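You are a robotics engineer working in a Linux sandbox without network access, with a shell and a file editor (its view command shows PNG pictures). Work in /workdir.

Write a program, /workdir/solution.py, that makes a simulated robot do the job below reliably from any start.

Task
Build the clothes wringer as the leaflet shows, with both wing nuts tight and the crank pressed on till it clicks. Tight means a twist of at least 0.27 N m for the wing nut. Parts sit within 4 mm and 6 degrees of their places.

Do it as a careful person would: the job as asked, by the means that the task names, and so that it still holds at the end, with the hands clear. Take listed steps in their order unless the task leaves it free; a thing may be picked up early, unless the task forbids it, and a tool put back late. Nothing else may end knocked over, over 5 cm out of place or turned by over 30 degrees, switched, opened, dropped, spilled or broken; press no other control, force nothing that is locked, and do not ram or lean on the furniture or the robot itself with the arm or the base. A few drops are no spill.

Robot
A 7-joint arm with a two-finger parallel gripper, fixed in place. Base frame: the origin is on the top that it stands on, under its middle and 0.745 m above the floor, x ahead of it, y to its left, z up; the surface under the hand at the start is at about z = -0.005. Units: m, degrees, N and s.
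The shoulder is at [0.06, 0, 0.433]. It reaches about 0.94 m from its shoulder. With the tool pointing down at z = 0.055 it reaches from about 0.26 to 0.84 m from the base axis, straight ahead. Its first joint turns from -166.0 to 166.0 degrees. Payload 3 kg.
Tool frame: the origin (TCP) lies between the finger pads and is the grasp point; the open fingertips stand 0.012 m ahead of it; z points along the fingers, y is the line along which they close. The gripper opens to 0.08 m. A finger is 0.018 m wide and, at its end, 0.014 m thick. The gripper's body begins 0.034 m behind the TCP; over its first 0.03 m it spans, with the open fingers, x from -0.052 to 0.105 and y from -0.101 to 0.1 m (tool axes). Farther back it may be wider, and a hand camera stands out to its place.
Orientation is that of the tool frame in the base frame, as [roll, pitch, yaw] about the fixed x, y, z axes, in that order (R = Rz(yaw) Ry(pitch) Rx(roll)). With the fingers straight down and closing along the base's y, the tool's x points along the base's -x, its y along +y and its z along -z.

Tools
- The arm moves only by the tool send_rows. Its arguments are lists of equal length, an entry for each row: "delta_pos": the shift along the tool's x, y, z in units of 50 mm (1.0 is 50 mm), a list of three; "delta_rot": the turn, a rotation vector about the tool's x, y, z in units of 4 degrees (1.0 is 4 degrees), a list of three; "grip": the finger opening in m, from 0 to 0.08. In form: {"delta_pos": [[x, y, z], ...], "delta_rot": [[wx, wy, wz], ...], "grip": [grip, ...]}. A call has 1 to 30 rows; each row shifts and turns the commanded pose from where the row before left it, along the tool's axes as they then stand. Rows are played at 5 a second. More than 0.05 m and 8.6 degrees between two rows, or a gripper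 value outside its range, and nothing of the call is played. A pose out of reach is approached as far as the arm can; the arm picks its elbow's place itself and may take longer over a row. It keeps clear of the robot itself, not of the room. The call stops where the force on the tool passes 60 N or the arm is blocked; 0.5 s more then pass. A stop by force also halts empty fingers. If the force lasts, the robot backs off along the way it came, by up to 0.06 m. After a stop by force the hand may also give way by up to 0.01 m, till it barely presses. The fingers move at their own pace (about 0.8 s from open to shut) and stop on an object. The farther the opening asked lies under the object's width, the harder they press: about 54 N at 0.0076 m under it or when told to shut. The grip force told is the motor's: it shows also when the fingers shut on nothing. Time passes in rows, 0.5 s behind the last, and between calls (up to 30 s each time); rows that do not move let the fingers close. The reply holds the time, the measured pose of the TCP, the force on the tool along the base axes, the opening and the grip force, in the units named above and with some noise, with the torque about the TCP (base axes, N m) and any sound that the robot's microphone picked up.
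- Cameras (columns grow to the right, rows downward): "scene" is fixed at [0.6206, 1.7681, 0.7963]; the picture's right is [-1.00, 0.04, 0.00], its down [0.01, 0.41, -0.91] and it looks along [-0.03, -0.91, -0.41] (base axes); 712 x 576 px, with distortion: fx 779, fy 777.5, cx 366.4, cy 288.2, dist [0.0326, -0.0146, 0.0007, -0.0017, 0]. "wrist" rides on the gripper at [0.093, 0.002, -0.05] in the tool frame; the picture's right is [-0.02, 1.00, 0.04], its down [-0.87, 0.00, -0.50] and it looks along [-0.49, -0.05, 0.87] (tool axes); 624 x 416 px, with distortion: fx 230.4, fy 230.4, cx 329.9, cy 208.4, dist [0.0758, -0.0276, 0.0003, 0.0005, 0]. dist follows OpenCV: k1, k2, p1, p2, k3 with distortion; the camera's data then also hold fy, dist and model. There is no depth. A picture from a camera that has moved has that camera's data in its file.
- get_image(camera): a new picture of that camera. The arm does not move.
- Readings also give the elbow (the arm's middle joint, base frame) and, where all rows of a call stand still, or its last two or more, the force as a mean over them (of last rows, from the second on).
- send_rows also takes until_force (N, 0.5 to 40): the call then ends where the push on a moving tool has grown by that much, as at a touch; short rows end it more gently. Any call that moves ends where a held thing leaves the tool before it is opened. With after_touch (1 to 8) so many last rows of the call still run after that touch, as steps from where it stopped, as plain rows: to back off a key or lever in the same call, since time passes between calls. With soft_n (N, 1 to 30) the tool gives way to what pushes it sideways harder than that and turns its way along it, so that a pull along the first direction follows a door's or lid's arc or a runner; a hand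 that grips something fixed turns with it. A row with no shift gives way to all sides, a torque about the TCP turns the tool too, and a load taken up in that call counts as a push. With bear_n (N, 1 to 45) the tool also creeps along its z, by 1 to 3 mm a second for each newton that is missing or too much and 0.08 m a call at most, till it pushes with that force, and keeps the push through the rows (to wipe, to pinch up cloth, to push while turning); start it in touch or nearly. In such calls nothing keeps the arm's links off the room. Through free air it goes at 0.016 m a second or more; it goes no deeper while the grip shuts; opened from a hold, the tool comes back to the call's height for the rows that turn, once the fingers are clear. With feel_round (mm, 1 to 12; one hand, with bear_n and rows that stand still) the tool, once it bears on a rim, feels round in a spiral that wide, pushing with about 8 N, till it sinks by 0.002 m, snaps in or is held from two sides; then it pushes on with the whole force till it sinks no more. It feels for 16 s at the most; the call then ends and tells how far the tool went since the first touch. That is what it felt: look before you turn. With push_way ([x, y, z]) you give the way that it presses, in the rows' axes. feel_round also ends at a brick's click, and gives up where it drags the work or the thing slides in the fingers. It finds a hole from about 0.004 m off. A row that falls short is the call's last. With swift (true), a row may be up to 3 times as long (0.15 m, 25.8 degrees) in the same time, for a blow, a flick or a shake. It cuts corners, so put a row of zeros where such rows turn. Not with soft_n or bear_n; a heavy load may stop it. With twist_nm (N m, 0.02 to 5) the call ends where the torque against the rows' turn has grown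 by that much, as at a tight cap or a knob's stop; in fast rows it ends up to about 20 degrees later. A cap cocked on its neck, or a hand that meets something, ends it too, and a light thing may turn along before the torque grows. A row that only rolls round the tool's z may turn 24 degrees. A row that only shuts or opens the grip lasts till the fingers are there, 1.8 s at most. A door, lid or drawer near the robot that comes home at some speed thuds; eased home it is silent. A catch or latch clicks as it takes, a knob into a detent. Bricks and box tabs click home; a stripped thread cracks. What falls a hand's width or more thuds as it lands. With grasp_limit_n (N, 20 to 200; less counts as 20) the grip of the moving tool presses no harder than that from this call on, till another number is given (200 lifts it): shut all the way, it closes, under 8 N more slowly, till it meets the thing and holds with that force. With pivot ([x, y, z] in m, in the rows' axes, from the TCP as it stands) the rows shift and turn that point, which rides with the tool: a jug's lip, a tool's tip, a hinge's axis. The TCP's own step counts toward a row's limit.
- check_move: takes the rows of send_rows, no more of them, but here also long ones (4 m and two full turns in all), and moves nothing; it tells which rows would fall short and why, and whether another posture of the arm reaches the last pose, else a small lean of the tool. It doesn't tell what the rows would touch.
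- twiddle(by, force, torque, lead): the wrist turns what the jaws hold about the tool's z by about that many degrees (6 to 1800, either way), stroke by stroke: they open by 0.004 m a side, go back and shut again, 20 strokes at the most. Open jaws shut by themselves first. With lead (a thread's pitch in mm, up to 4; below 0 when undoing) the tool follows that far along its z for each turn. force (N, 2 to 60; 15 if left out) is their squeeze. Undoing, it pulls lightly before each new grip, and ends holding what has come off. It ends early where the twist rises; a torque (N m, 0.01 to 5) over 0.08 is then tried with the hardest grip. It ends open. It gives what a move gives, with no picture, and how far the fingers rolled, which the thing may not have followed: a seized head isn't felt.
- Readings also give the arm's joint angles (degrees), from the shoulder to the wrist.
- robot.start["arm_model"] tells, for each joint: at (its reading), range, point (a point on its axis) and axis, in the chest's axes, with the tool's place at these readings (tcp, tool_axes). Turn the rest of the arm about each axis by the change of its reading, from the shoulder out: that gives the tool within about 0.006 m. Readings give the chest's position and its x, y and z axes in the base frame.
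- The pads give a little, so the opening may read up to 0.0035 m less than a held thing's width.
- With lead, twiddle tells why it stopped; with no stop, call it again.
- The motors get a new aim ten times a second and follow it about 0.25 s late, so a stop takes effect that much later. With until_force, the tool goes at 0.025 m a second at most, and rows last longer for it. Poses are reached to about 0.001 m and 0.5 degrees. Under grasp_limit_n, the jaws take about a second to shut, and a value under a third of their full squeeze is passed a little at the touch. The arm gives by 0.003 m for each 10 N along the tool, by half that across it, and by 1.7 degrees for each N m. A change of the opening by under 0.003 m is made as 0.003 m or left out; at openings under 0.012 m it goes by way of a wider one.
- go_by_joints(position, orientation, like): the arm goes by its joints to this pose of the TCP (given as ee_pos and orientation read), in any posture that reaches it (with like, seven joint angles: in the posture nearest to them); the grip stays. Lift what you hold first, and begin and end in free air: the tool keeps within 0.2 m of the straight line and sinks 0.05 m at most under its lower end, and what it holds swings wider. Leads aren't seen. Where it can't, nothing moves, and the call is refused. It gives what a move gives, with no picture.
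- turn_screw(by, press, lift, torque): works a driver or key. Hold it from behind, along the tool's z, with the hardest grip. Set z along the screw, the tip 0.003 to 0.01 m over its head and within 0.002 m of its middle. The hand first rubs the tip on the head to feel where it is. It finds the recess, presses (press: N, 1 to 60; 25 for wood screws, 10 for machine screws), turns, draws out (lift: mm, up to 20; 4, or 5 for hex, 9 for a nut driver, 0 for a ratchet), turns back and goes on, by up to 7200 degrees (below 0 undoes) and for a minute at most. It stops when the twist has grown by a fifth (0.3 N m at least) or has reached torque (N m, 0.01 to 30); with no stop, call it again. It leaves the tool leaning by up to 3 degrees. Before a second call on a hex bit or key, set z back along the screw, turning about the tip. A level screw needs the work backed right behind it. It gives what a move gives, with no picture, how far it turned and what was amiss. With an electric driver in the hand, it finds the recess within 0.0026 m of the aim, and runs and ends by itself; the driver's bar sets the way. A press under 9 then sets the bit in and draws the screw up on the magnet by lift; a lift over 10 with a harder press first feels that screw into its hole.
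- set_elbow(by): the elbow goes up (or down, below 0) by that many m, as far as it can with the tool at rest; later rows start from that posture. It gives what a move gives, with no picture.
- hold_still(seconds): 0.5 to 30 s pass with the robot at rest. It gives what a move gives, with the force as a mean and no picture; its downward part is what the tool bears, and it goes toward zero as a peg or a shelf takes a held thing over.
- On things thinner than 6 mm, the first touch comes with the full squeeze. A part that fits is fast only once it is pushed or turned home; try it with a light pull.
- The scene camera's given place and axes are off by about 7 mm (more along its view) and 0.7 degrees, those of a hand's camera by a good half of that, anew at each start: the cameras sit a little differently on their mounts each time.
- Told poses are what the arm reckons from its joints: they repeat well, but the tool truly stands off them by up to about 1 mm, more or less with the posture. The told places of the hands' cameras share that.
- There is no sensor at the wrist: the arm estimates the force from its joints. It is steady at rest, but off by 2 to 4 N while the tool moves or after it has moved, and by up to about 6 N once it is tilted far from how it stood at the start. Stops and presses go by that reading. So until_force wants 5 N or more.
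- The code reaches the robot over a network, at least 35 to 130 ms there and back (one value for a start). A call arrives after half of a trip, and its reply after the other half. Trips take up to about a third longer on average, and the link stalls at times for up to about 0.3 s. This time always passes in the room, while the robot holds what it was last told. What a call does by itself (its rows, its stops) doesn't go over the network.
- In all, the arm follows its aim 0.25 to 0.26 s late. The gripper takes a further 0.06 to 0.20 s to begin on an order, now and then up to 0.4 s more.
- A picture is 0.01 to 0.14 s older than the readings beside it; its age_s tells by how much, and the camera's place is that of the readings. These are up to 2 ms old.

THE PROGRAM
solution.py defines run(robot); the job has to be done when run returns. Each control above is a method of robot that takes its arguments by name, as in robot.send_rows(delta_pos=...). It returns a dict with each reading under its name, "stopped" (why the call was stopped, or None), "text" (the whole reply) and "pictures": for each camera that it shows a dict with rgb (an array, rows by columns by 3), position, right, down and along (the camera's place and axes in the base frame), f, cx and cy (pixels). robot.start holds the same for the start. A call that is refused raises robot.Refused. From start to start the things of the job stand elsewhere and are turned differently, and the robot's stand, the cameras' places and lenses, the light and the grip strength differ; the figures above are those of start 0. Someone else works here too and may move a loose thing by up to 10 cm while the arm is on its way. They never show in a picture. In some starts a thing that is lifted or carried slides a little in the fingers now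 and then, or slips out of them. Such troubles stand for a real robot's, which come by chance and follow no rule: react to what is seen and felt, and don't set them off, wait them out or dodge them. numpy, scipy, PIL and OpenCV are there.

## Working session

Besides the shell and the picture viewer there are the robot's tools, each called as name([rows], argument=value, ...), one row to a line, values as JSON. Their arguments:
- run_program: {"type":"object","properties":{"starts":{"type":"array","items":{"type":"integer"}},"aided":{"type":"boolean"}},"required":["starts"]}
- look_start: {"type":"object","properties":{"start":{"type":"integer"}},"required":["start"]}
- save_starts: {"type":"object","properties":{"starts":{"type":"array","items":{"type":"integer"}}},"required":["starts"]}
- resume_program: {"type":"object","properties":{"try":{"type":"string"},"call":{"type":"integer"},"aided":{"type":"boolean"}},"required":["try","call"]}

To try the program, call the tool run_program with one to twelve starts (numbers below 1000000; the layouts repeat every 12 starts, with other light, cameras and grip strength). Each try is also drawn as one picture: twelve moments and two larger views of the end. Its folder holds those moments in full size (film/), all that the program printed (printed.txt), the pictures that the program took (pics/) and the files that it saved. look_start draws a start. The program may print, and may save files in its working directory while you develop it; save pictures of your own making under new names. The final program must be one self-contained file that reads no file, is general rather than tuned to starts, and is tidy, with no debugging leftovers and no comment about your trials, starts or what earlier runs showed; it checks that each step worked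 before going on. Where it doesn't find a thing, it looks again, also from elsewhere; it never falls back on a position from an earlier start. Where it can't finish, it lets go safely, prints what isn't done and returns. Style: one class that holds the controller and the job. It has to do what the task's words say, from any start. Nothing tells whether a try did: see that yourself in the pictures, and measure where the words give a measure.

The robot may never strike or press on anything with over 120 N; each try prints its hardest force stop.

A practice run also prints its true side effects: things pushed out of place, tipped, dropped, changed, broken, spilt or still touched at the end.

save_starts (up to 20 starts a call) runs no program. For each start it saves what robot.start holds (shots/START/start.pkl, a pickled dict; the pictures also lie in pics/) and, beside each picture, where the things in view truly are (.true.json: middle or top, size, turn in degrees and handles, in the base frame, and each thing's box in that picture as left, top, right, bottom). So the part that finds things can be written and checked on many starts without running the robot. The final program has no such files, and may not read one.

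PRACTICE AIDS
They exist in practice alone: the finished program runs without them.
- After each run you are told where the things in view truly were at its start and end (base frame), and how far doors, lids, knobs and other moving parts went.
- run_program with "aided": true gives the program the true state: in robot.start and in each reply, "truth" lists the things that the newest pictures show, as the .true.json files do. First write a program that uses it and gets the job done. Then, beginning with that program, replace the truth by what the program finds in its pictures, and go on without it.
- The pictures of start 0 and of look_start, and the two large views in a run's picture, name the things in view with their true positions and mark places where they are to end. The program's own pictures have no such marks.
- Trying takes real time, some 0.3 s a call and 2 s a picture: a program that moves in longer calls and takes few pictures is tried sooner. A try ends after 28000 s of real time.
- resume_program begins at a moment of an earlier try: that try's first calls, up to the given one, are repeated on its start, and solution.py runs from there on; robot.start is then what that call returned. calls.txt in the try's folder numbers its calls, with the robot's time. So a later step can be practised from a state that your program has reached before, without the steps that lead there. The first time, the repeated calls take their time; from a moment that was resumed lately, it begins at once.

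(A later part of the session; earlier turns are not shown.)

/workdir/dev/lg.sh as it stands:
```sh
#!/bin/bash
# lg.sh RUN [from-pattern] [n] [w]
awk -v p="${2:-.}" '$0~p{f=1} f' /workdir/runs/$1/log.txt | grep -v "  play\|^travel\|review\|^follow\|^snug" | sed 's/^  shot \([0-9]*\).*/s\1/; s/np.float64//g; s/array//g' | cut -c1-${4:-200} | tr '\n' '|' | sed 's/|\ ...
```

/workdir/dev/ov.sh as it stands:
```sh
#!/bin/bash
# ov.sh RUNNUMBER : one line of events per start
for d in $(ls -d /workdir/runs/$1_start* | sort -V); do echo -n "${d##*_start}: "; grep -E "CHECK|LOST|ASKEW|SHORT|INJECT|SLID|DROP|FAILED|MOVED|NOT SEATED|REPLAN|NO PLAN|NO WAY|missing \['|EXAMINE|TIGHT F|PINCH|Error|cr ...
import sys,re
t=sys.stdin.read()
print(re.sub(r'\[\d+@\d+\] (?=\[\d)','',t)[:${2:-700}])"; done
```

run_program(starts=[307,150,311,309,312,313,314,315,316,317,320,322], aided=true)

```text
start 307: the program ran to its end; ended at 1448 s after 771 calls; force stops 0; side effects: none; picture: runs/052_start307/film.png
truly, at the start (base frame, m): drip pan middle [0.501, -0.464, 0.017], turned -94.0 degrees; drive roller middle [0.365, -0.639, 0.029], turned 81.0 degrees; top roller middle [0.368, -0.564, 0.029], turned 81.0 degrees; top bar middle [0.279, -0.807, 0.018], turned 40.0 degrees; feed shelf middle [0.526, -0.255, 0.019], turned -98.0 degrees; bearing fork middle [0.24, -0.099, 0.01], turned 16.0 degrees; pressure block middle [0.438, -0.126, 0.019], turned 131.0 degrees; coil spring middle [0.399, 0.035, 0.008], turned -90.0 degrees; cloth guide middle [0.295, -0.139, 0.018], turned 64.0 degrees; steel washer middle [0.491, -0.02, 0.016], turned -113.0 degrees; bearing fork middle [0.33, -0.135, 0.037], turned 111.0 degrees; pressure block middle [0.43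, -0.051, 0.019], turned -6.0 degrees; coil spring middle [0.479, 0.057, 0.008], turned -19.0 degrees; cloth guide middle [0.373, 0.013, 0.018], turned -91.0 degrees; steel washer middle [0.562, -0.031, 0.016], turned 75.0 degrees; wringer crank middle [0.605, -0.245, 0.012], turned 83.0 degrees
truly, at the end (base frame, m): drip pan middle [0.344, -0.368, 0.028], turned -99.0 degrees; drive roller middle [0.345, -0.36, 0.064], turned -9.0 degrees; top roller middle [0.343, -0.37, 0.101], turned -9.0 degrees; top bar middle [0.344, -0.368, 0.156], turned 80.0 degrees; feed shelf middle [0.394, -0.377, 0.074], turned -99.0 degrees; bearing fork middle [0.327, -0.467, 0.077], turned -99.0 degrees; pressure block middle [0.36, -0.269, 0.119], turned 81.0 degrees; coil spring middle [0.328, -0.466, 0.132], turned -108.0 degrees; cloth guide middle [0.383, -0.44, 0.089], turned 18.0 degrees; steel washer middle [0.308, -0.463, 0.155], turned 148.0 degrees; bearing fork middle [0.36, -0.27, 0.077], turned 81.0 degrees; pressure block middle [0.327, -0.467, 0.119], turned 81.0 degrees; coil spring middle [0.36, -0.27, 0.132], turned -45.0 degrees; cloth guide middle [0.405, -0.312, 0.089], turned -100.0 degrees; steel washer middle [0.381, -0.272, 0.155], turned 50.0 degrees; wringer crank middle [0.367, -0.222, 0.047], turned 172.0 degrees

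start 150: the program ran to its end; ended at 1256 s after 664 calls; force stops 0; side effects: none; picture: runs/052_start150/film.png
truly, at the start (base frame, m): drip pan middle [0.614, 0.277, 0.019], turned -30.0 degrees; drive roller middle [0.741, 0.07, 0.032], turned -33.0 degrees; top roller middle [0.671, 0.105, 0.032], turned -33.0 degrees; top bar middle [0.821, -0.039, 0.029], turned -105.0 degrees; feed shelf middle [0.421, 0.393, 0.021], turned -32.0 degrees; bearing fork middle [0.272, 0.286, 0.039], turned 98.0 degrees; pressure block middle [0.331, 0.556, 0.016], turned -180.0 degrees; coil spring middle [0.127, 0.451, 0.009], turned 1.0 degrees; cloth guide middle [0.205, 0.344, 0.02], turned 125.0 degrees; steel washer middle [0.203, 0.466, 0.018], turned -11.0 degrees; bearing fork middle [0.3, 0.332, 0.039], turned 71.0 degrees; pressure block middle [0.204, 0.238, 0.021], turned -110.0 degrees; coil spring middle [0.067, 0.343, 0.009], turned 157.0 degrees; cloth guide middle [0.29, 0.478, 0.02], turned 31.0 degrees; steel washer middle [0.241, 0.529, 0.018], turned 147.0 degrees; wringer crank middle [0.181, 0.547, 0.013], turned -172.0 degrees
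truly, at the end (base frame, m): drip pan middle [0.472, 0.166, 0.031], turned -33.0 degrees; drive roller middle [0.464, 0.172, 0.069], turned 57.0 degrees; top roller middle [0.472, 0.167, 0.108], turned -123.0 degrees; top bar middle [0.471, 0.167, 0.166], turned -34.0 degrees; feed shelf middle [0.501, 0.211, 0.079], turned -34.0 degrees; bearing fork middle [0.558, 0.109, 0.082], turned 146.0 degrees; pressure block middle [0.382, 0.225, 0.126], turned 146.0 degrees; coil spring middle [0.382, 0.226, 0.14], turned -39.0 degrees; cloth guide middle [0.443, 0.249, 0.095], turned 109.0 degrees; steel washer middle [0.546, 0.091, 0.164], turned -101.0 degrees; bearing fork middle [0.382, 0.225, 0.082], turned 146.0 degrees; pressure block middle [0.558, 0.109, 0.126], turned 146.0 degrees; cloth guide middle [0.558, 0.174, 0.095], turned 4.0 degrees; steel washer middle [0.395, 0.243, 0.164], turned 130.0 degrees; wringer crank middle [0.34, 0.253, 0.051], turned -121.0 degrees; wing nut middle [0.395, 0.243, 0.176], turned 102.0 degrees

start 311: the program ran to its end; ended at 733 s after 341 calls; force stops 0; side effects: none; picture: runs/052_start311/film.png
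truly, at the start (base frame, m): drip pan middle [0.691, 0.351, 0.017], turned -18.0 degrees; drive roller middle [0.796, 0.12, 0.029], turned -35.0 degrees; top roller middle [0.728, 0.155, 0.029], turned -35.0 degrees; top bar middle [0.887, 0.002, 0.021], turned -133.0 degrees; feed shelf middle [0.504, 0.447, 0.019], turned -40.0 degrees; bearing fork middle [0.322, 0.477, 0.037], turned 162.0 degrees; pressure block middle [0.201, 0.309, 0.013], turned -90.0 degrees; coil spring middle [0.223, 0.502, 0.008], turned 10.0 degrees; cloth guide middle [0.337, 0.313, 0.018], turned 137.0 degrees; steel washer middle [0.285, 0.513, 0.016], turned 156.0 degrees; bearing fork middle [0.358, 0.402, 0.037], turned -73.0 degrees; pressure block middle [0.45, 0.576, 0.01], turned -88.0 degrees; coil spring middle [0.187, 0.523, 0.008], turned -81.0 degrees; cloth guide middle [0.388, 0.449, 0.018], turned 70.0 degrees; steel washer middle [0.324, 0.577, 0.016], turned 151.0 degrees; wringer crank middle [0.554, 0.484, 0.014], turned -22.0 degrees
truly, at the end (base frame, m): drip pan middle [0.537, 0.22, 0.028], turned 145.0 degrees; drive roller middle [0.529, 0.225, 0.065], turned 55.0 degrees; top roller middle [0.536, 0.22, 0.102], turned 55.0 degrees; top bar middle [0.957, -0.009, 0.014], turned -122.0 degrees; feed shelf middle [0.504, 0.447, 0.019], turned -40.0 degrees; bearing fork middle [0.453, 0.277, 0.078], turned -35.0 degrees; pressure block middle [0.62, 0.162, 0.12], turned -34.0 degrees; coil spring middle [0.621, 0.162, 0.134], turned -82.0 degrees; cloth guide middle [0.337, 0.313, 0.018], turned 137.0 degrees; steel washer middle [0.285, 0.513, 0.016], turned 156.0 degrees; bearing fork middle [0.62, 0.161, 0.078], turned -35.0 degrees; pressure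 block middle [0.452, 0.278, 0.12], turned 145.0 degrees; coil spring middle [0.452, 0.278, 0.134], turned -42.0 degrees; cloth guide middle [0.388, 0.449, 0.018], turned 70.0 degrees; steel washer middle [0.324, 0.577, 0.016], turned 151.0 degrees; wringer crank middle [0.554, 0.484, 0.014], turned -22.0 degrees
FAILED 9 bar

start 309: the program ran to its end; ended at 1284 s after 681 calls; force stops 0; side effects: none; picture: runs/052_start309/film.png
truly, at the start (base frame, m): drip pan middle [0.636, 0.405, 0.02], turned -33.0 degrees; drive roller middle [0.759, 0.176, 0.033], turned -33.0 degrees; top roller middle [0.686, 0.211, 0.033], turned 147.0 degrees; top bar middle [0.877, 0.068, 0.024], turned -69.0 degrees; feed shelf middle [0.446, 0.498, 0.022], turned -36.0 degrees; bearing fork middle [0.279, 0.471, 0.04], turned 154.0 degrees; pressure block middle [0.335, 0.427, 0.022], turned -93.0 degrees; coil spring middle [0.151, 0.484, 0.02], turned 63.0 degrees; cloth guide middle [0.355, 0.654, 0.011], turned 150.0 degrees; steel washer middle [0.214, 0.558, 0.019], turned -37.0 degrees; bearing fork middle [0.121, 0.403, 0.04], turned -83.0 degrees; pressure block middle [0.227, 0.365, 0.022], turned -29.0 degrees; coil spring middle [0.163, 0.513, 0.02], turned -41.0 degrees; cloth guide middle [0.293, 0.365, 0.021], turned -175.0 degrees; steel washer middle [0.248, 0.624, 0.019], turned 169.0 degrees; wringer crank middle [0.398, 0.459, 0.042], turned 147.0 degrees
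truly, at the end (base frame, m): drip pan middle [0.488, 0.267, 0.032], turned -33.0 degrees; drive roller middle [0.481, 0.272, 0.07], turned 57.0 degrees; top roller middle [0.489, 0.268, 0.108], turned 57.0 degrees; top bar middle [0.488, 0.269, 0.166], turned 147.0 degrees; feed shelf middle [0.516, 0.313, 0.08], turned -33.0 degrees; bearing fork middle [0.4, 0.325, 0.083], turned -33.0 degrees; pressure block middle [0.399, 0.325, 0.127], turned -33.0 degrees; coil spring middle [0.399, 0.325, 0.14], turned -119.0 degrees; cloth guide middle [0.46, 0.35, 0.096], turned -2.0 degrees; steel washer middle [0.565, 0.194, 0.165], turned 45.0 degrees; bearing fork middle [0.576, 0.211, 0.083], turned -33.0 degrees; pressure block middle [0.576, 0.212, 0.127], turned -32.0 degrees; coil spring middle [0.577, 0.212, 0.14], turned -77.0 degrees; cloth guide middle [0.574, 0.276, 0.096], turned 140.0 degrees; steel washer middle [0.411, 0.343, 0.165], turned -41.0 degrees; wringer crank middle [0.357, 0.352, 0.051], turned 56.0 degrees

start 312: the program ran to its end; ended at 1364 s after 726 calls; force stops 0; side effects: none; picture: runs/052_start312/film.png
truly, at the start (base frame, m): drip pan middle [0.708, 0.144, 0.015], turned 120.0 degrees; drive roller middle [0.678, -0.04, 0.027], turned -55.0 degrees; top roller middle [0.73, -0.097, 0.027], turned -55.0 degrees; top bar middle [0.868, -0.186, 0.017], turned 43.0 degrees; feed shelf middle [0.58, 0.323, 0.016], turned -60.0 degrees; bearing fork middle [0.291, 0.291, 0.035], turned -57.0 degrees; pressure block middle [0.298, 0.203, 0.007], turned 32.0 degrees; coil spring middle [0.249, 0.446, 0.005], turned 77.0 degrees; cloth guide middle [0.535, 0.442, 0.016], turned 93.0 degrees; steel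 washer middle [0.375, 0.459, 0.014], turned -73.0 degrees; bearing fork middle [0.237, 0.334, 0.035], turned -123.0 degrees; pressure block middle [0.353, 0.33, 0.017], turned 44.0 degrees; coil spring middle [0.303, 0.425, 0.015], turned -110.0 degrees; cloth guide middle [0.415, 0.337, 0.016], turned 105.0 degrees; steel washer middle [0.439, 0.495, 0.014], turned -51.0 degrees; wringer crank middle [0.538, 0.262, 0.014], turned -54.0 degrees
truly, at the end (base frame, m): drip pan middle [0.52, 0.088, 0.026], turned 125.0 degrees; drive roller middle [0.515, 0.095, 0.064], turned 35.0 degrees; top roller middle [0.519, 0.087, 0.101], turned 35.0 degrees; top bar middle [0.519, 0.089, 0.158], turned 125.0 degrees; feed shelf middle [0.562, 0.119, 0.074], turned -55.0 degrees; bearing fork middle [0.46, 0.173, 0.077], turned 125.0 degrees; pressure block middle [0.578, 0.003, 0.12], turned 125.0 degrees; coil spring middle [0.46, 0.173, 0.133], turned 39.0 degrees; cloth guide middle [0.6, 0.064, 0.09], turned 123.0 degrees; steel washer middle [0.562, -0.008, 0.157], turned -168.0 degrees; bearing fork middle [0.578, 0.004, 0.077], turned 125.0 degrees; pressure block middle [0.46, 0.173, 0.12], turned -55.0 degrees; coil spring middle [0.578, 0.004, 0.133], turned 165.0 degrees; cloth guide middle [0.524, 0.173, 0.09], turned 120.0 degrees; steel washer middle [0.477, 0.185, 0.157], turned -134.0 degrees; wringer crank middle [0.433, 0.213, 0.046], turned -143.0 degrees

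start 313: the program ran to its end; ended at 1464 s after 752 calls; force stops 1, the hardest at 60 N; side effects: the hand isn't clear of wr guide1; picture: runs/052_start313/film.png
truly, at the start (base frame, m): drip pan middle [0.791, 0.096, 0.017], turned 123.0 degrees; drive roller middle [0.809, -0.142, 0.029], turned -49.0 degrees; top roller middle [0.753, -0.093, 0.029], turned -49.0 degrees; top bar middle [0.884, -0.198, 0.028], turned -148.0 degrees; feed shelf middle [0.609, 0.25, 0.019], turned -68.0 degrees; bearing fork middle [0.351, 0.233, 0.036], turned -90.0 degrees; pressure block middle [0.437, 0.164, 0.019], turned 44.0 degrees; coil spring middle [0.346, 0.379, 0.008], turned 106.0 degrees; cloth guide middle [0.483, 0.279, 0.018], turned 167.0 degrees; steel washer middle [0.41, 0.352, 0.016], turned 131.0 degrees; bearing fork middle [0.57, 0.385, 0.027], turned 77.0 degrees; pressure block middle [0.46, 0.231, 0.019], turned 0.0 degrees; coil spring middle [0.326, 0.418, 0.008], turned 64.0 degrees; cloth guide middle [0.633, 0.321, 0.007], turned 121.0 degrees; steel washer middle [0.461, 0.401, 0.016], turned -35.0 degrees; wringer crank middle [0.566, 0.184, 0.016], turned 18.0 degrees
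truly, at the end (base frame, m): drip pan middle [0.592, 0.033, 0.028], turned -36.0 degrees; drive roller middle [0.587, 0.039, 0.064], turned 53.0 degrees; top roller middle [0.593, 0.035, 0.101], turned 54.0 degrees; top bar middle [0.594, 0.034, 0.156], turned -36.0 degrees; feed shelf middle [0.624, 0.075, 0.074], turned -36.0 degrees; bearing fork middle [0.674, -0.025, 0.077], turned -36.0 degrees; pressure block middle [0.673, -0.025, 0.119], turned 143.0 degrees; coil spring middle [0.674, -0.025, 0.132], turned 110.0 degrees; cloth guide middle [0.572, 0.113, 0.089], turned -166.0 degrees; steel washer middle [0.662, -0.042, 0.155], turned 47.0 degrees; bearing fork middle [0.514, 0.093, 0.077], turned -36.0 degrees; pressure block middle [0.513, 0.093, 0.119], turned -36.0 degrees; cloth guide middle [0.508, 0.307, 0.018], turned 140.0 degrees; wringer crank middle [0.566, 0.184, 0.016], turned 18.0 degrees; wing nut middle [0.662, -0.042, 0.166], turned -77.0 degrees; wringer frame middle [0.602, 0.045, 0.088], turned 144.0 degrees
^^^^^^^^^^^^^^^^^^^^^^^^^^^^
  File "solution.py", line 971, in play
    self.note(self.robot.send_rows(delta_pos=shifts, delta_rot=turns, grip=grips, **options))
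              ~~~~~~~~~~~~~~~~~~~~^^^^^^^^^^^^^^^^^^^^^^^^^^^^^^^^^^^^^^^^^^^^^^^^^^^^^^^^^^
  File "solution.py", line 2163, in call
    if self.calls - _LAST[0] > _LAST[1]: _LAST[0] = 10**9; raise RuntimeError('step cap')
                                                           ^^^^^^^^^^^^^^^^^^^^^^^^^^^^^^
RuntimeError: step cap

start 314: the program ran to its end; ended at 1465 s after 737 calls; force stops 0; side effects: none; picture: runs/052_start314/film.png
truly, at the start (base frame, m): drip pan middle [0.697, 0.041, 0.012], turned -57.0 degrees; drive roller middle [0.723, -0.204, 0.024], turned -57.0 degrees; top roller middle [0.673, -0.144, 0.024], turned -57.0 degrees; top bar middle [0.781, -0.35, 0.012], turned 33.0 degrees; feed shelf middle [0.583, 0.218, 0.013], turned -57.0 degrees; bearing fork middle [0.453, 0.283, 0.032], turned 17.0 degrees; pressure block middle [0.392, 0.217, 0.014], turned 90.0 degrees; coil spring middle [0.342, 0.333, 0.012], turned -67.0 degrees; cloth guide middle [0.44, 0.184, 0.013], turned -38.0 degrees; steel washer middle [0.383, 0.368, 0.01], turned -39.0 degrees; bearing fork middle [0.204, 0.227, 0.022], turned -108.0 degrees; pressure block middle [0.308, 0.199, 0.014], turned 63.0 degrees; coil spring middle [0.283, 0.316, 0.012], turned -168.0 degrees; cloth guide middle [0.532, 0.359, 0.013], turned -2.0 degrees; steel washer middle [0.45, 0.412, 0.01], turned 147.0 degrees; wringer crank middle [0.632, 0.27, 0.006], turned 116.0 degrees
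truly, at the end (base frame, m): drip pan middle [0.515, -0.007, 0.023], turned 123.0 degrees; drive roller middle [0.512, -0.002, 0.061], turned 33.0 degrees; top roller middle [0.519, -0.011, 0.099], turned -147.0 degrees; top bar middle [0.517, -0.008, 0.157], turned 123.0 degrees; feed shelf middle [0.561, 0.02, 0.071], turned -57.0 degrees; bearing fork middle [0.461, 0.079, 0.074], turned 123.0 degrees; pressure block middle [0.461, 0.079, 0.117], turned 123.0 degrees; coil spring middle [0.461, 0.08, 0.131], turned -79.0 degrees; cloth guide middle [0.598, -0.036, 0.087], turned -64.0 degrees; steel washer middle [0.555, -0.107, 0.155], turned -125.0 degrees; bearing fork middle [0.573, -0.096, 0.074], turned 123.0 degrees; pressure block middle [0.573, -0.096, 0.117], turned 123.0 degrees; coil spring middle [0.574, -0.096, 0.131], turned 160.0 degrees; cloth guide middle [0.524, 0.077, 0.087], turned 5.0 degrees; steel washer middle [0.478, 0.092, 0.155], turned -125.0 degrees; wringer crank middle [0.433, 0.121, 0.043], turned -147.0 degrees

start 315: the program ran to its end; ended at 1749 s after 890 calls; force stops 0; side effects: none; picture: runs/052_start315/film.png
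truly, at the start (base frame, m): drip pan middle [0.624, 0.22, 0.011], turned -44.0 degrees; drive roller middle [0.71, -0.005, 0.024], turned 137.0 degrees; top roller middle [0.647, 0.04, 0.024], turned 137.0 degrees; top bar middle [0.867, -0.047, 0.015], turned -123.0 degrees; feed shelf middle [0.469, 0.383, 0.013], turned -32.0 degrees; bearing fork middle [0.328, 0.324, 0.031], turned 83.0 degrees; pressure block middle [0.227, 0.255, 0.013], turned 176.0 degrees; coil spring middle [0.179, 0.469, 0.001], turned -172.0 degrees; cloth guide middle [0.151, 0.296, 0.012], turned -6.0 degrees; steel washer middle [0.24, 0.461, 0.01], turned -51.0 degrees; bearing fork middle [0.303, 0.265, 0.031], turned -58.0 degrees; pressure block middle [0.369, 0.376, 0.013], turned 48.0 degrees; coil spring middle [0.131, 0.454, 0.001], turned 1.0 degrees; cloth guide middle [0.166, 0.341, 0.012], turned 123.0 degrees; steel washer middle [0.297, 0.52, 0.01], turned -59.0 degrees; wringer crank middle [0.464, 0.293, 0.01], turned 54.0 degrees
truly, at the end (base frame, m): drip pan middle [0.461, 0.133, 0.023], turned -43.0 degrees; drive roller middle [0.455, 0.138, 0.06], turned 47.0 degrees; top roller middle [0.462, 0.132, 0.098], turned 47.0 degrees; top bar middle [0.461, 0.132, 0.156], turned -43.0 degrees; feed shelf middle [0.496, 0.171, 0.07], turned -43.0 degrees; bearing fork middle [0.385, 0.203, 0.074], turned -43.0 degrees; pressure block middle [0.537, 0.062, 0.117], turned 137.0 degrees; coil spring middle [0.385, 0.204, 0.13], turned 161.0 degrees; cloth guide middle [0.448, 0.217, 0.086], turned -18.0 degrees; steel washer middle [0.524, 0.046, 0.154], turned -156.0 degrees; bearing fork middle [0.538, 0.061, 0.074], turned -43.0 degrees; pressure block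 middle [0.385, 0.204, 0.117], turned -43.0 degrees; coil spring middle [0.537, 0.062, 0.13], turned -169.0 degrees; cloth guide middle [0.547, 0.125, 0.086], turned 55.0 degrees; steel washer middle [0.399, 0.219, 0.154], turned -111.0 degrees; wringer crank middle [0.347, 0.237, 0.042], turned 43.0 degrees

start 316: the program ran to its end; ended at 1426 s after 730 calls; force stops 0; side effects: none; picture: runs/052_start316/film.png
truly, at the start (base frame, m): drip pan middle [0.624, 0.358, 0.011], turned -34.0 degrees; drive roller middle [0.744, 0.156, 0.024], turned -35.0 degrees; top roller middle [0.673, 0.193, 0.024], turned -35.0 degrees; top bar middle [0.866, 0.081, 0.017], turned 63.0 degrees; feed shelf middle [0.424, 0.504, 0.013], turned 148.0 degrees; bearing fork middle [0.19, 0.342, 0.032], turned -45.0 degrees; pressure block middle [0.314, 0.453, 0.013], turned 85.0 degrees; coil spring middle [0.126, 0.531, 0.001], turned 87.0 degrees; cloth guide middle [0.328, 0.509, 0.012], turned 125.0 degrees; steel washer middle [0.203, 0.573, 0.01], turned 146.0 degrees; bearing fork middle [0.201, 0.417, 0.032], turned 38.0 degrees; pressure block middle [0.374, 0.608, 0.013], turned -74.0 degrees; coil spring middle [0.174, 0.527, 0.011], turned -114.0 degrees; cloth guide middle [0.241, 0.392, 0.012], turned 71.0 degrees; steel washer middle [0.249, 0.642, 0.01], turned 143.0 degrees; wringer crank middle [0.388, 0.459, 0.034], turned 145.0 degrees
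truly, at the end (base frame, m): drip pan middle [0.472, 0.262, 0.023], turned -35.0 degrees; drive roller middle [0.465, 0.266, 0.062], turned 55.0 degrees; top roller middle [0.473, 0.261, 0.101], turned 55.0 degrees; top bar middle [0.473, 0.262, 0.16], turned -35.0 degrees; feed shelf middle [0.503, 0.306, 0.072], turned 145.0 degrees; bearing fork middle [0.56, 0.2, 0.076], turned -35.0 degrees; pressure block middle [0.56, 0.199, 0.12], turned -35.0 degrees; coil spring middle [0.56, 0.199, 0.134], turned -31.0 degrees; cloth guide middle [0.56, 0.266, 0.089], turned 166.0 degrees; steel washer middle [0.547, 0.182, 0.159], turned 55.0 degrees; bearing fork middle [0.384, 0.323, 0.076], turned 145.0 degrees; pressure block middle [0.384, 0.323, 0.12], turned -35.0 degrees; coil spring middle [0.384, 0.323, 0.134], turned -147.0 degrees; cloth guide middle [0.446, 0.346, 0.089], turned 69.0 degrees; steel washer middle [0.396, 0.341, 0.159], turned 49.0 degrees; wringer crank middle [0.341, 0.352, 0.043], turned -125.0 degrees

start 317: the program ran to its end; ended at 1230 s after 638 calls; force stops 0; side effects: none; picture: runs/052_start317/film.png
truly, at the start (base frame, m): drip pan middle [0.746, 0.126, 0.016], turned -56.0 degrees; drive roller middle [0.788, -0.122, 0.028], turned -52.0 degrees; top roller middle [0.734, -0.067, 0.028], turned 128.0 degrees; top bar middle [0.805, -0.209, 0.027], turned 47.0 degrees; feed shelf middle [0.618, 0.288, 0.017], turned 144.0 degrees; bearing fork middle [0.497, 0.283, 0.035], turned 16.0 degrees; pressure block middle [0.405, 0.2, 0.018], turned 76.0 degrees; coil spring middle [0.305, 0.45, 0.007], turned 22.0 degrees; cloth guide middle [0.498, 0.374, 0.017], turned 35.0 degrees; steel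 washer middle [0.418, 0.404, 0.015], turned 113.0 degrees; bearing fork middle [0.417, 0.319, 0.035], turned -66.0 degrees; pressure block middle [0.576, 0.386, 0.018], turned 170.0 degrees; coil spring middle [0.333, 0.408, 0.007], turned -94.0 degrees; cloth guide middle [0.332, 0.23, 0.017], turned 146.0 degrees; steel washer middle [0.474, 0.453, 0.015], turned -47.0 degrees; wringer crank middle [0.595, 0.225, 0.015], turned 151.0 degrees
truly, at the end (base frame, m): drip pan middle [0.574, 0.048, 0.027], turned 128.0 degrees; drive roller middle [0.566, 0.055, 0.064], turned 38.0 degrees; top roller middle [0.571, 0.047, 0.101], turned -142.0 degrees; top bar middle [0.573, 0.048, 0.157], turned 128.0 degrees; feed shelf middle [0.612, 0.081, 0.074], turned 128.0 degrees; bearing fork middle [0.508, 0.129, 0.077], turned 128.0 degrees; pressure block middle [0.634, -0.031, 0.119], turned 128.0 degrees; coil spring middle [0.508, 0.129, 0.132], turned 17.0 degrees; cloth guide middle [0.572, 0.132, 0.089], turned 26.0 degrees; steel washer middle [0.618, -0.043, 0.155], turned -165.0 degrees; bearing fork middle [0.634, -0.031, 0.077], turned -52.0 degrees; pressure block middle [0.508, 0.129, 0.119], turned 128.0 degrees; coil spring middle [0.634, -0.03, 0.132], turned -147.0 degrees; cloth guide middle [0.653, 0.029, 0.089], turned 142.0 degrees; steel washer middle [0.525, 0.141, 0.155], turned 59.0 degrees; wringer crank middle [0.479, 0.167, 0.046], turned 38.0 degrees

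start 320: the program ran to its end; ended at 1216 s after 648 calls; force stops 0; side effects: none; picture: runs/052_start320/film.png
truly, at the start (base frame, m): drip pan middle [0.71, 0.178, 0.014], turned 134.0 degrees; drive roller middle [0.755, -0.067, 0.026], turned 130.0 degrees; top roller middle [0.699, -0.015, 0.026], turned 130.0 degrees; top bar middle [0.901, -0.091, 0.022], turned 25.0 degrees; feed shelf middle [0.587, 0.323, 0.015], turned 129.0 degrees; bearing fork middle [0.284, 0.328, 0.033], turned -8.0 degrees; pressure block middle [0.322, 0.22, 0.015], turned -176.0 degrees; coil spring middle [0.327, 0.418, 0.014], turned -29.0 degrees; cloth guide middle [0.567, 0.42, 0.005], turned 69.0 degrees; steel washer middle [0.364, 0.445, 0.012], turned 130.0 degrees; bearing fork middle [0.383, 0.259, 0.033], turned 106.0 degrees; pressure block middle [0.444, 0.339, 0.015], turned 156.0 degrees; coil spring middle [0.266, 0.469, 0.004], turned 166.0 degrees; cloth guide middle [0.432, 0.444, 0.015], turned -35.0 degrees; steel washer middle [0.417, 0.493, 0.012], turned -40.0 degrees; wringer crank middle [0.506, 0.298, 0.035], turned 130.0 degrees
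truly, at the end (base frame, m): drip pan middle [0.533, 0.098, 0.025], turned 130.0 degrees; drive roller middle [0.527, 0.104, 0.061], turned 40.0 degrees; top roller middle [0.532, 0.098, 0.098], turned -140.0 degrees; top bar middle [0.533, 0.097, 0.154], turned 130.0 degrees; feed shelf middle [0.573, 0.13, 0.071], turned 130.0 degrees; bearing fork middle [0.467, 0.175, 0.074], turned 130.0 degrees; pressure block middle [0.597, 0.02, 0.116], turned 130.0 degrees; coil spring middle [0.597, 0.021, 0.129], turned -39.0 degrees; cloth guide middle [0.614, 0.08, 0.087], turned 25.0 degrees; steel washer middle [0.581, 0.006, 0.153], turned -122.0 degrees; bearing fork middle [0.597, 0.02, 0.074], turned -50.0 degrees; pressure block middle [0.467, 0.175, 0.116], turned 130.0 degrees; coil spring middle [0.466, 0.176, 0.129], turned 136.0 degrees; cloth guide middle [0.53, 0.181, 0.087], turned -23.0 degrees; steel washer middle [0.484, 0.188, 0.153], turned 61.0 degrees; wringer crank middle [0.436, 0.213, 0.044], turned 38.0 degrees

start 322: the program ran to its end; ended at 1494 s after 787 calls; force stops 0; side effects: none; picture: runs/052_start322/film.png
truly, at the start (base frame, m): drip pan middle [0.685, 0.152, 0.014], turned -45.0 degrees; drive roller middle [0.748, -0.071, 0.026], turned -47.0 degrees; top roller middle [0.69, -0.021, 0.026], turned -47.0 degrees; top bar middle [0.834, -0.202, 0.019], turned 167.0 degrees; feed shelf middle [0.54, 0.324, 0.015], turned -47.0 degrees; bearing fork middle [0.465, 0.44, 0.033], turned 76.0 degrees; pressure block middle [0.37, 0.404, 0.015], turned -70.0 degrees; coil spring middle [0.148, 0.377, 0.004], turned 17.0 degrees; cloth guide middle [0.423, 0.387, 0.014], turned 53.0 degrees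; steel washer middle [0.324, 0.424, 0.012], turned -55.0 degrees; bearing fork middle [0.211, 0.285, 0.033], turned -50.0 degrees; pressure block middle [0.317, 0.301, 0.015], turned -151.0 degrees; coil spring middle [0.243, 0.468, 0.004], turned -148.0 degrees; cloth guide middle [0.402, 0.321, 0.014], turned 97.0 degrees; steel washer middle [0.38, 0.473, 0.012], turned 153.0 degrees; wringer crank middle [0.487, 0.253, 0.012], turned 60.0 degrees
truly, at the end (base frame, m): drip pan middle [0.517, 0.083, 0.025], turned -48.0 degrees; drive roller middle [0.511, 0.088, 0.062], turned 43.0 degrees; top roller middle [0.519, 0.081, 0.099], turned -137.0 degrees; top bar middle [0.516, 0.083, 0.155], turned -47.0 degrees; feed shelf middle [0.554, 0.118, 0.072], turned -47.0 degrees; bearing fork middle [0.448, 0.158, 0.075], turned -47.0 degrees; pressure block middle [0.447, 0.157, 0.117], turned 133.0 degrees; cloth guide middle [0.599, 0.07, 0.087], turned 35.0 degrees; steel washer middle [0.57, -0.007, 0.154], turned -23.0 degrees; bearing fork middle [0.586, 0.008, 0.075], turned -47.0 degrees; pressure block middle [0.586, 0.008, 0.117], turned 133.0 degrees; coil spring middle [0.447, 0.157, 0.13], turned -172.0 degrees; cloth guide middle [0.509, 0.167, 0.087], turned 101.0 degrees; steel washer middle [0.462, 0.172, 0.154], turned -112.0 degrees; wringer crank middle [0.414, 0.194, 0.044], turned 43.0 degrees; wing nut middle [0.462, 0.172, 0.166], turned 174.0 degrees
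```

```bash
cd /workdir && cp bak/solution_050.py solution.py && bash dev/ov.sh 052 | cut -c1-230; bash dev/lg.sh 052_start311 "CHECK 9 " 70 170
```

```text
150: [13@404] EXAMINE nut 3 pinch-nut [18@663] 
307: [2@67] EXAMINE fork 3 pinch-fork [4@159] RFFT [7@216] LOST spring [9@265] EXAMINE bar 3 pinch-bar [18@770] 
309: [3@89] SLID RTTT [4@111] SLID RTTT [9@215] pinch-bar [10@251] SLID RTTT [18@680] 
311: [6@147] EXAMINE block 3 SLID RTTT [9@212] pinch-bar ASKEW-bar DROP-bar EXAMINE bar 3 NO PLAN bar EXAMINE bar 3 NO PLAN bar EXAMINE bar 3 NO PLAN bar EXAMINE bar 3 NO PLAN bar EXAMINE bar 3 NO PLAN bar EXAMINE bar 3 NO PLAN ba
312: [3@88] RFFT [4@108] SLID RTTT [9@220] pinch-bar [13@435] EXAMINE nut 3 pinch-nut [17@666] DROP-crank [18@725] 
313: [4@109] SLID RTTT [16@551] RFFT RFFT RFFT RFFF RFFT RFFF RFFT RFFT RFFT RFFF DROP-guide RFFT RFFF RFFT RFFF RFFT RFFF     if self.calls - _LAST[0] > _LAST[1]: _LAST[0] = 10**9; raise RuntimeError('step cap') RuntimeError: ste
314: [0@28] LOST pan EXAMINE pan 3 NO PLAN pan [9@250] pinch-bar ASKEW-bar [13@461] EXAMINE nut 3 pinch-nut [15@633] SLID RTTT [17@677] EXAMINE crank 3 [18@736] 
315: [2@69] DROP-fork [4@142] SLID RTTT [6@183] LOST block SLID RTTT [8@235] DROP-spring DROP-spring [9@311] pinch-bar ASKEW-bar [10@354] SLID RTTT [12@395] SLID RTTF [13@518] EXAMINE nut 3 pinch-nut [15@689] DROP-guide [17@750] E
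316: [9@202] pinch-bar ASKEW-bar [13@412] DROP-nut EXAMINE nut 3 pinch-nut [16@653] DROP-guide [18@729] 
317: [0@28] SLID NOT SEATED LOST pan [18@637] 
320: [3@88] RFFT [13@385] EXAMINE nut 3 pinch-nut [18@647] 
322: [1@49] SLID RTTT [2@72] SLID RTTT [7@186] LOST spring [11@273] ASKEW-washer RFFN SLID RTTF [12@366] EXAMINE nut 3 EXAMINE nut 3 pinch-nut [13@516] pinch-nut DROP-nut [17@716] DROP-crank [18@786] 
== CHECK 9 call 212 real 883 cpu 100 sim 420.3
plan bar moves 2 cost 21.2 at [-408.   -20.7    0.6] up [ 0.  -0.3  1. ] l23 h82 > l28 h8 drop 0 w39 G[ 30.5 -11.7  23.8] PINCH|s56|s57
inspect bar 0.81 (0.59, 0.8, 0.06) moved [1.  0.6 0.7] 0.7 TRUE[-0.1 -0.5  0.9] tilt 15
took bar width 39.4 39.5 [ 1.  -0.4 -2.9] 25.7
ASKEW bar 0.0164 0.0395
DROPPED bar 0.0 0.0164|s58|s59|s60|s61
SEEK bar 4 [((0.88), ([-484.5,  -52.8,   16.3])), ((0.56), ([-345.6, -281.6,   15.1])), ((0.43), ([-604.7,   35.8,   20.4]))]|s62|s63|s64
EXAMINE bar 3
inspect bar 0.91 (0.68, 0.96, 0.05) moved [0. 0. 0.] 0.0 TRUE[ 0.3  0.2 -1.1] tilt 138
NO PLAN bar
DRAG bar [-30.  52.   0.]|s65|s66|s67|s68
SEEK bar 4 [((0.87), ([-484.9,  -53.2,   16.8])), ((0.49), ([-358.5, -281.7,   14.9])), ((0.41), ([-592.2,   14.2,   24.7]))]|s69|s70|s71
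EXAMINE bar 3
inspect bar 0.9 (0.67, 0.95, 0.06) moved [-0.3 -0.4  0.3] 0.3 TRUE[ 0.4 -0.6 -0.3] tilt 138
NO PLAN bar
DRAG bar [-30.  52.   0.]|s72|s73|s74|s75
SEEK bar 4 [((0.88), ([-485.1,  -53.2,   16.4])), ((0.56), ([-355.2, -279.1,   17. ]))]|s76|s77|s78
EXAMINE bar 3
inspect bar 0.91 (0.67, 0.95, 0.03) moved [-0.6 -0.2  1. ] 0.4 TRUE[ 0.5 -0.5 -0.1] tilt 138
NO PLAN bar
DRAG bar [-30.  52.   0.]|s79|s80|s81|s82
SEEK bar 4 [((0.89), ([-485.4,  -53.1,   16.1])), ((0.56), ([-341.5, -275.4,   20.4])), ((0.35), ([-607.3,   11.9,   19.3]))]|s83|s84|s85
EXAMINE bar 3
inspect bar 0.9 (0.66, 0.95, 0.04) moved [-0.6  0.2  1.1] 0.3 TRUE[ 0.4 -0.7 -0.3] tilt 138
NO PLAN bar
DRAG bar [-30.  52.   0.]|s86|s87|s88|s89
SEEK bar 4 [((0.87), ([-485.5,  -53. ,   16.4])), ((0.56), ([-342.5, -276.8,   19.1])), ((0.4), ([-599.9,   46.5,   24.5]))]|s90|s91|s92
EXAMINE bar 3
inspect bar 0.91 (0.65, 0.96, 0.04) moved [-0.9  0.1  1.3] 0.4 TRUE[ 0.6 -0.4  0.2] tilt 138
NO PLAN bar
DRAG bar [-30.  52.   0.]|s93|s94|s95|s96
SEEK bar 4 [((0.88), ([-485.3,  -53.3,   16.5])), ((0.56), ([-341.5, -277.8,   18.5])), ((0.43), ([-602.3,   14.4,   22.1]))]|s97|s98|s99
EXAMINE bar 3
inspect bar 0.91 (0.67, 0.95, 0.04) moved [-0.3 -0.2  0.2] 0.3 TRUE[ 0.2 -0.7 -0.8] tilt 138
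NO PLAN bar
== CHECK 18 call 340 real 1181 cpu 147 sim 728.1|
```

```bash
cd /workdir && bash dev/lg.sh 052_start313 "CHECK 16 " 110 170
```

```text
== CHECK 16 call 551 real 2097 cpu 97 sim 1053.7
plan guide moves 1 cost 15.4 at [ 197.  -248.9    0.3] up [-1. -0. -0.] l30 h79 > l60 h105 drop 0 w20 G[-6.5  0.  17.3] |s98
inspect guide 0.83 (0.59, 0.94, 0.0) moved [ 0.7  0.3 -0. ] 0.7 TRUE[-0.7  0.9  0.9] tilt 90
plan guide moves 2 cost 19.3 at [ 200.6 -228.     0.2] up [-1.  0. -0.] l0 h260 > l0 h79 drop 0 w20 G[-7.   0.  10.6] |s99|s100
inspect guide 0.92 (0.63, 0.94, 0.0) moved [-0.2  0.3 -1.4] 0.6 TRUE[-0.4  0.9 -0.4] tilt 90
took guide width 20.2 17.9 [-0.1  0.   0.1] 51.3|s101
hold guide 0.2 [-0.  -0.  -0.2] [-0.   0.3 -0.1] [0.58, 0.61, 0.59] TRUE[-0.1  1.1 -1.1] tilt 90 TRUE[-0.1  1.2 -1. ] tilt 90
plan guide moves 1 cost 8.7 at [ 273.  -124.6    9.5] up [-1.  0.  0.] l45 h259 > l45 h60 drop 0 w20 G[-5.3  0.  18.8] |s102|s103
inspect guide 0.95 (0.7, 0.97, 0.0) moved [ 1.2  0.4 -0.1] 0.0 TRUE[-0.4  0.8  1.1] tilt 90
took guide width 20.2 18.1 [0.3 0.4 0.3] 52.0
REPLAN False False True
REPLAN False False True
REPLAN False False True
REPLAN False False False|s104
hold guide 0.1 [-0.1 -0.   0.1] [ 0.  -0.3 -0. ] [0.55, 0.57, 0.57] TRUE[-1.2 -0.3  0.2] tilt 171 TRUE[-1.2 -0.3  0.1] tilt 171
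plan guide moves 1 cost 7.3 at [ 270.8 -135.4   -0.5] up [0. 0. 1.] l8 h259 > l8 h270 drop 0 w20 G[ 1.  0. 21.] |s105|s106
inspect guide 0.99 (0.75, 0.97, 0.0) moved [ 0.4  1.  -0. ] 0.0 TRUE[-0.   0.2  0.2] tilt 180
took guide width 20.2 18.3 [0.1 0.5 0.8] 52.0|s107
hold guide 0.3 [-0.1  0.   0.1] [-0.  -0.5 -0. ] [0.52, 0.55, 0.55] TRUE[-0.3  1.3  0.7] tilt 178 TRUE[-0.3  1.4  0.6] tilt 178
REPLAN False False True|s108
hold guide 0.2 [-0.   0.   0.1] [-0.1 -0.4 -0. ] [0.53, 0.55, 0.55] TRUE[0.2 0.3 0.1] tilt 179 TRUE[ 0.2  0.4 -0. ] tilt 179
REPLAN False False False|s109
hold guide 0.3 [0.2 0.  0.1] [0.  0.5 0. ] [0.52, 0.55, 0.55] TRUE[-0.3  0.   0.2] tilt 178 TRUE[-0.2  0.1  0.1] tilt 178
plan guide moves 1 cost 7.9 at [ 270.8 -135.4   -0.5] up [0. 0. 1.] l38 h259 > l38 h240 drop 0 w20 G[ 4.6  0.  19.5] |s110|s111
inspect guide 1.0 (0.76, 0.96, 0.0) moved [ 0.2 -0.8 -0.1] 0.0 TRUE[-0.5  0.9  0.1] tilt 180
took guide width 20.2 18.3 [ 0.4 -0.   0.4] 52.0
REPLAN False False True
REPLAN False False True
REPLAN False False True
REPLAN False False False
DROPPED guide 0.0 0.0183|s112|s113|s114|s115
SEEK guide 4 [((0.93), ([ 202.2, -178.6,    9.3]))]
plan guide moves 1 cost 17.0 at [ 202.2 -178.6    9.3] up [-1. -0. -0.] l30 h36 > l60 h120 drop 4 w20 G[-8.7  0.  18.5] |s116|s117
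inspect guide 0.87 (0.63, 1.0, 0.0) moved [ 0.5 -0.   0.2] 0.4 TRUE[-0.8  0.7  1.1] tilt 90
took guide width 20.2 18.1 [-0.1  0.5 -0.4] 52.2
REPLAN False False True
REPLAN False False False|s118
hold guide 0.2 [ 0.1 -0.1  0.2] [ 0.  -0.1 -0. ] [0.62, 0.63, 0.63] TRUE[-0.2  0.1  1. ] tilt 90 TRUE[-0.3  0.3  0.9] tilt 90
plan guide moves 2 cost 20.7 at [ 273.  -124.6    9.5] up [-1.  0.  0.] l38 h259 > l34 h79 drop 0 w20 G[-5.9  0.  18.2] |s119|s120
inspect guide 0.91 (0.67, 0.97, 0.0) moved [ 0.7  0.4 -0.1] 0.1 TRUE[-0.6  0.4  1.1] tilt 90
took guide width 20.2 18.1 [-0.2  0.1  0. ] 51.9|s121
hold guide 0.2 [-0.2 -0.  -0.1] [-0.  -0.1  0. ] [0.54, 0.55, 0.54] TRUE[-0.5 -0.   0.1] tilt 162 TRUE[-0.5 -0.   0.3] tilt 162
plan guide moves 1 cost 11.5 at [ 270.8 -135.4   -0.5] up [0. 0. 1.] l24 h259 > l24 h255 drop 0 w20 G[ 3.1  0.  20.4] |s122|s123
inspect guide 0.98 (0.74, 0.96, 0.0) moved [-1.2 -0.2 -0. ] 0.0 TRUE[0.2 0.8 0.2] tilt 180
took guide width 20.2 18.2 [-0.1  0.1 -0.7] 51.6|s124
hold guide 0.1 [-0.1 -0.  -0.1] [ 0.1 -0.2  0. ] [0.54, 0.55, 0.55] TRUE[ 0.5  0.5 -0.3] tilt 180 TRUE[ 0.4  0.4 -0.3] tilt 180
REPLAN False False True|s125
hold guide 0.1 [-0.1 -0.  -0.1] [ 0.  -0.2  0. ] [0.54, 0.53, 0.53] TRUE[ 0.2  0.1 -0.1] tilt 180 TRUE[ 0.2 -0.  -0.1] tilt 180
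REPLAN False False False|s126
hold guide 0.2 [ 0.1  0.  -0. ] [0.1 0.6 0. ] [0.55, 0.56, 0.56] TRUE[0.1 0.2 0.2] tilt 179 TRUE[0.1 0.1 0.2] tilt 179
plan guide moves 1 cost 12.7 at [ 270.8 -135.4   -0.5] up [0. 0. 1.] l52 h244 > l52 h285 drop 0 w20 G[ 7.9  0.  19.7] |s127|s128
inspect guide 0.97 (0.73, 0.95, 0.0) moved [-0.6  0.6 -0.1] 0.0 TRUE[-0.4  0.4  0.1] tilt 180
took guide width 20.2 19.0 [-0.3 -0.6 -0.4] 52.0
REPLAN False False True
REPLAN False False False|s129
hold guide 0.1 [ 0.  -0.  -0.1] [-0.   0.1 -0. ] [0.58, 0.63, 0.63] TRUE[0.4 0.4 0.1] tilt 180 TRUE[0.4 0.4 0.1] tilt 180
plan guide moves 1 cost 13.6 at [ 270.8 -135.4   -0.5] up [0. 0. 1.] l31 h79 > l31 h75 drop 0 w20 G[-3.9  0.  20. ] |s130|s131
inspect guide 0.98 (0.74, 0.96, 0.0) moved [ 0.3  0.1 -0.3] 0.0 TRUE[-0.7  0.9 -0. ] tilt 180
Traceback (most recent call last):|  File "solution.py", line 2207, in run|    seat.done = b.fit(seat)|                ~~~~~^^^^^^|  File "solution.py", line 2072, in fit|    if plan and (self.carry_out(plan) or plan.part.kind is seat.kind and self.fell_home(plan.part, seat)):|                 ~~~~~~~~~~~~~~^^^^^^|  File "solution.py", line 1975, in carry_out|    goal = self.inspect(plan) and self.take(plan) and self.deliver(plan.goal, plan.grasp.firm)|                                  ~~~~~~~~~^^^^^^|  File "solution.py", line 1715, in take|    self.feel(backed(at, height * MM), 9)|    ~~~~~~~~~^^^^^^^^^^^^^^^^^^^^^^^^^^^^|  File "solution.py", line 1004, in feel|    while not self.steer(goal, step, until_force=force) and self.held is held:|              ~~~~~~~~~~^^^^^^^^^^^^^^^^^^^^^^^^^^^^^^^|  File "solution.py", line 998, in steer|    return self.play((poses := self.between(self.aim, goal @ inverse(self.tool) @ self.aim, step, 3.0))|           ~~~~~~~~~^^^^^^^^^^^^^^^^^^^^^^^^^^^^^^^^^^^^^^^^^^^^^^^^^^^^^^^^^^^^^^^^^^^^^^^^^^^^^^^^^^^|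                     + poses[-1:] * rest, **options)|                     ^^^^^^^^^^^^^^^^^^^^^^^^^^^^^^^|  File "solution.py", line 971, in play|    self.note(self.robot.send_rows(delta_pos=shifts, delta_rot=turns, grip=grips, **options))|              ~~~~~~~~~~~~~~~~~~~~^^^^^^^^^^^^^^^^^^^^^^^^^^^^^^^^^^^^^^^^^^^^^^^^^^^^^^^^^^|  File "solution.py", line 2163, in call|    if self.calls - _LAST[0] > _LAST[1]: _LAST[0] = 10**9; raise RuntimeError('step cap')|                                                           ^^^^^^^^^^^^^^^^^^^^^^^^^^^^^^
RuntimeError: step cap||
```

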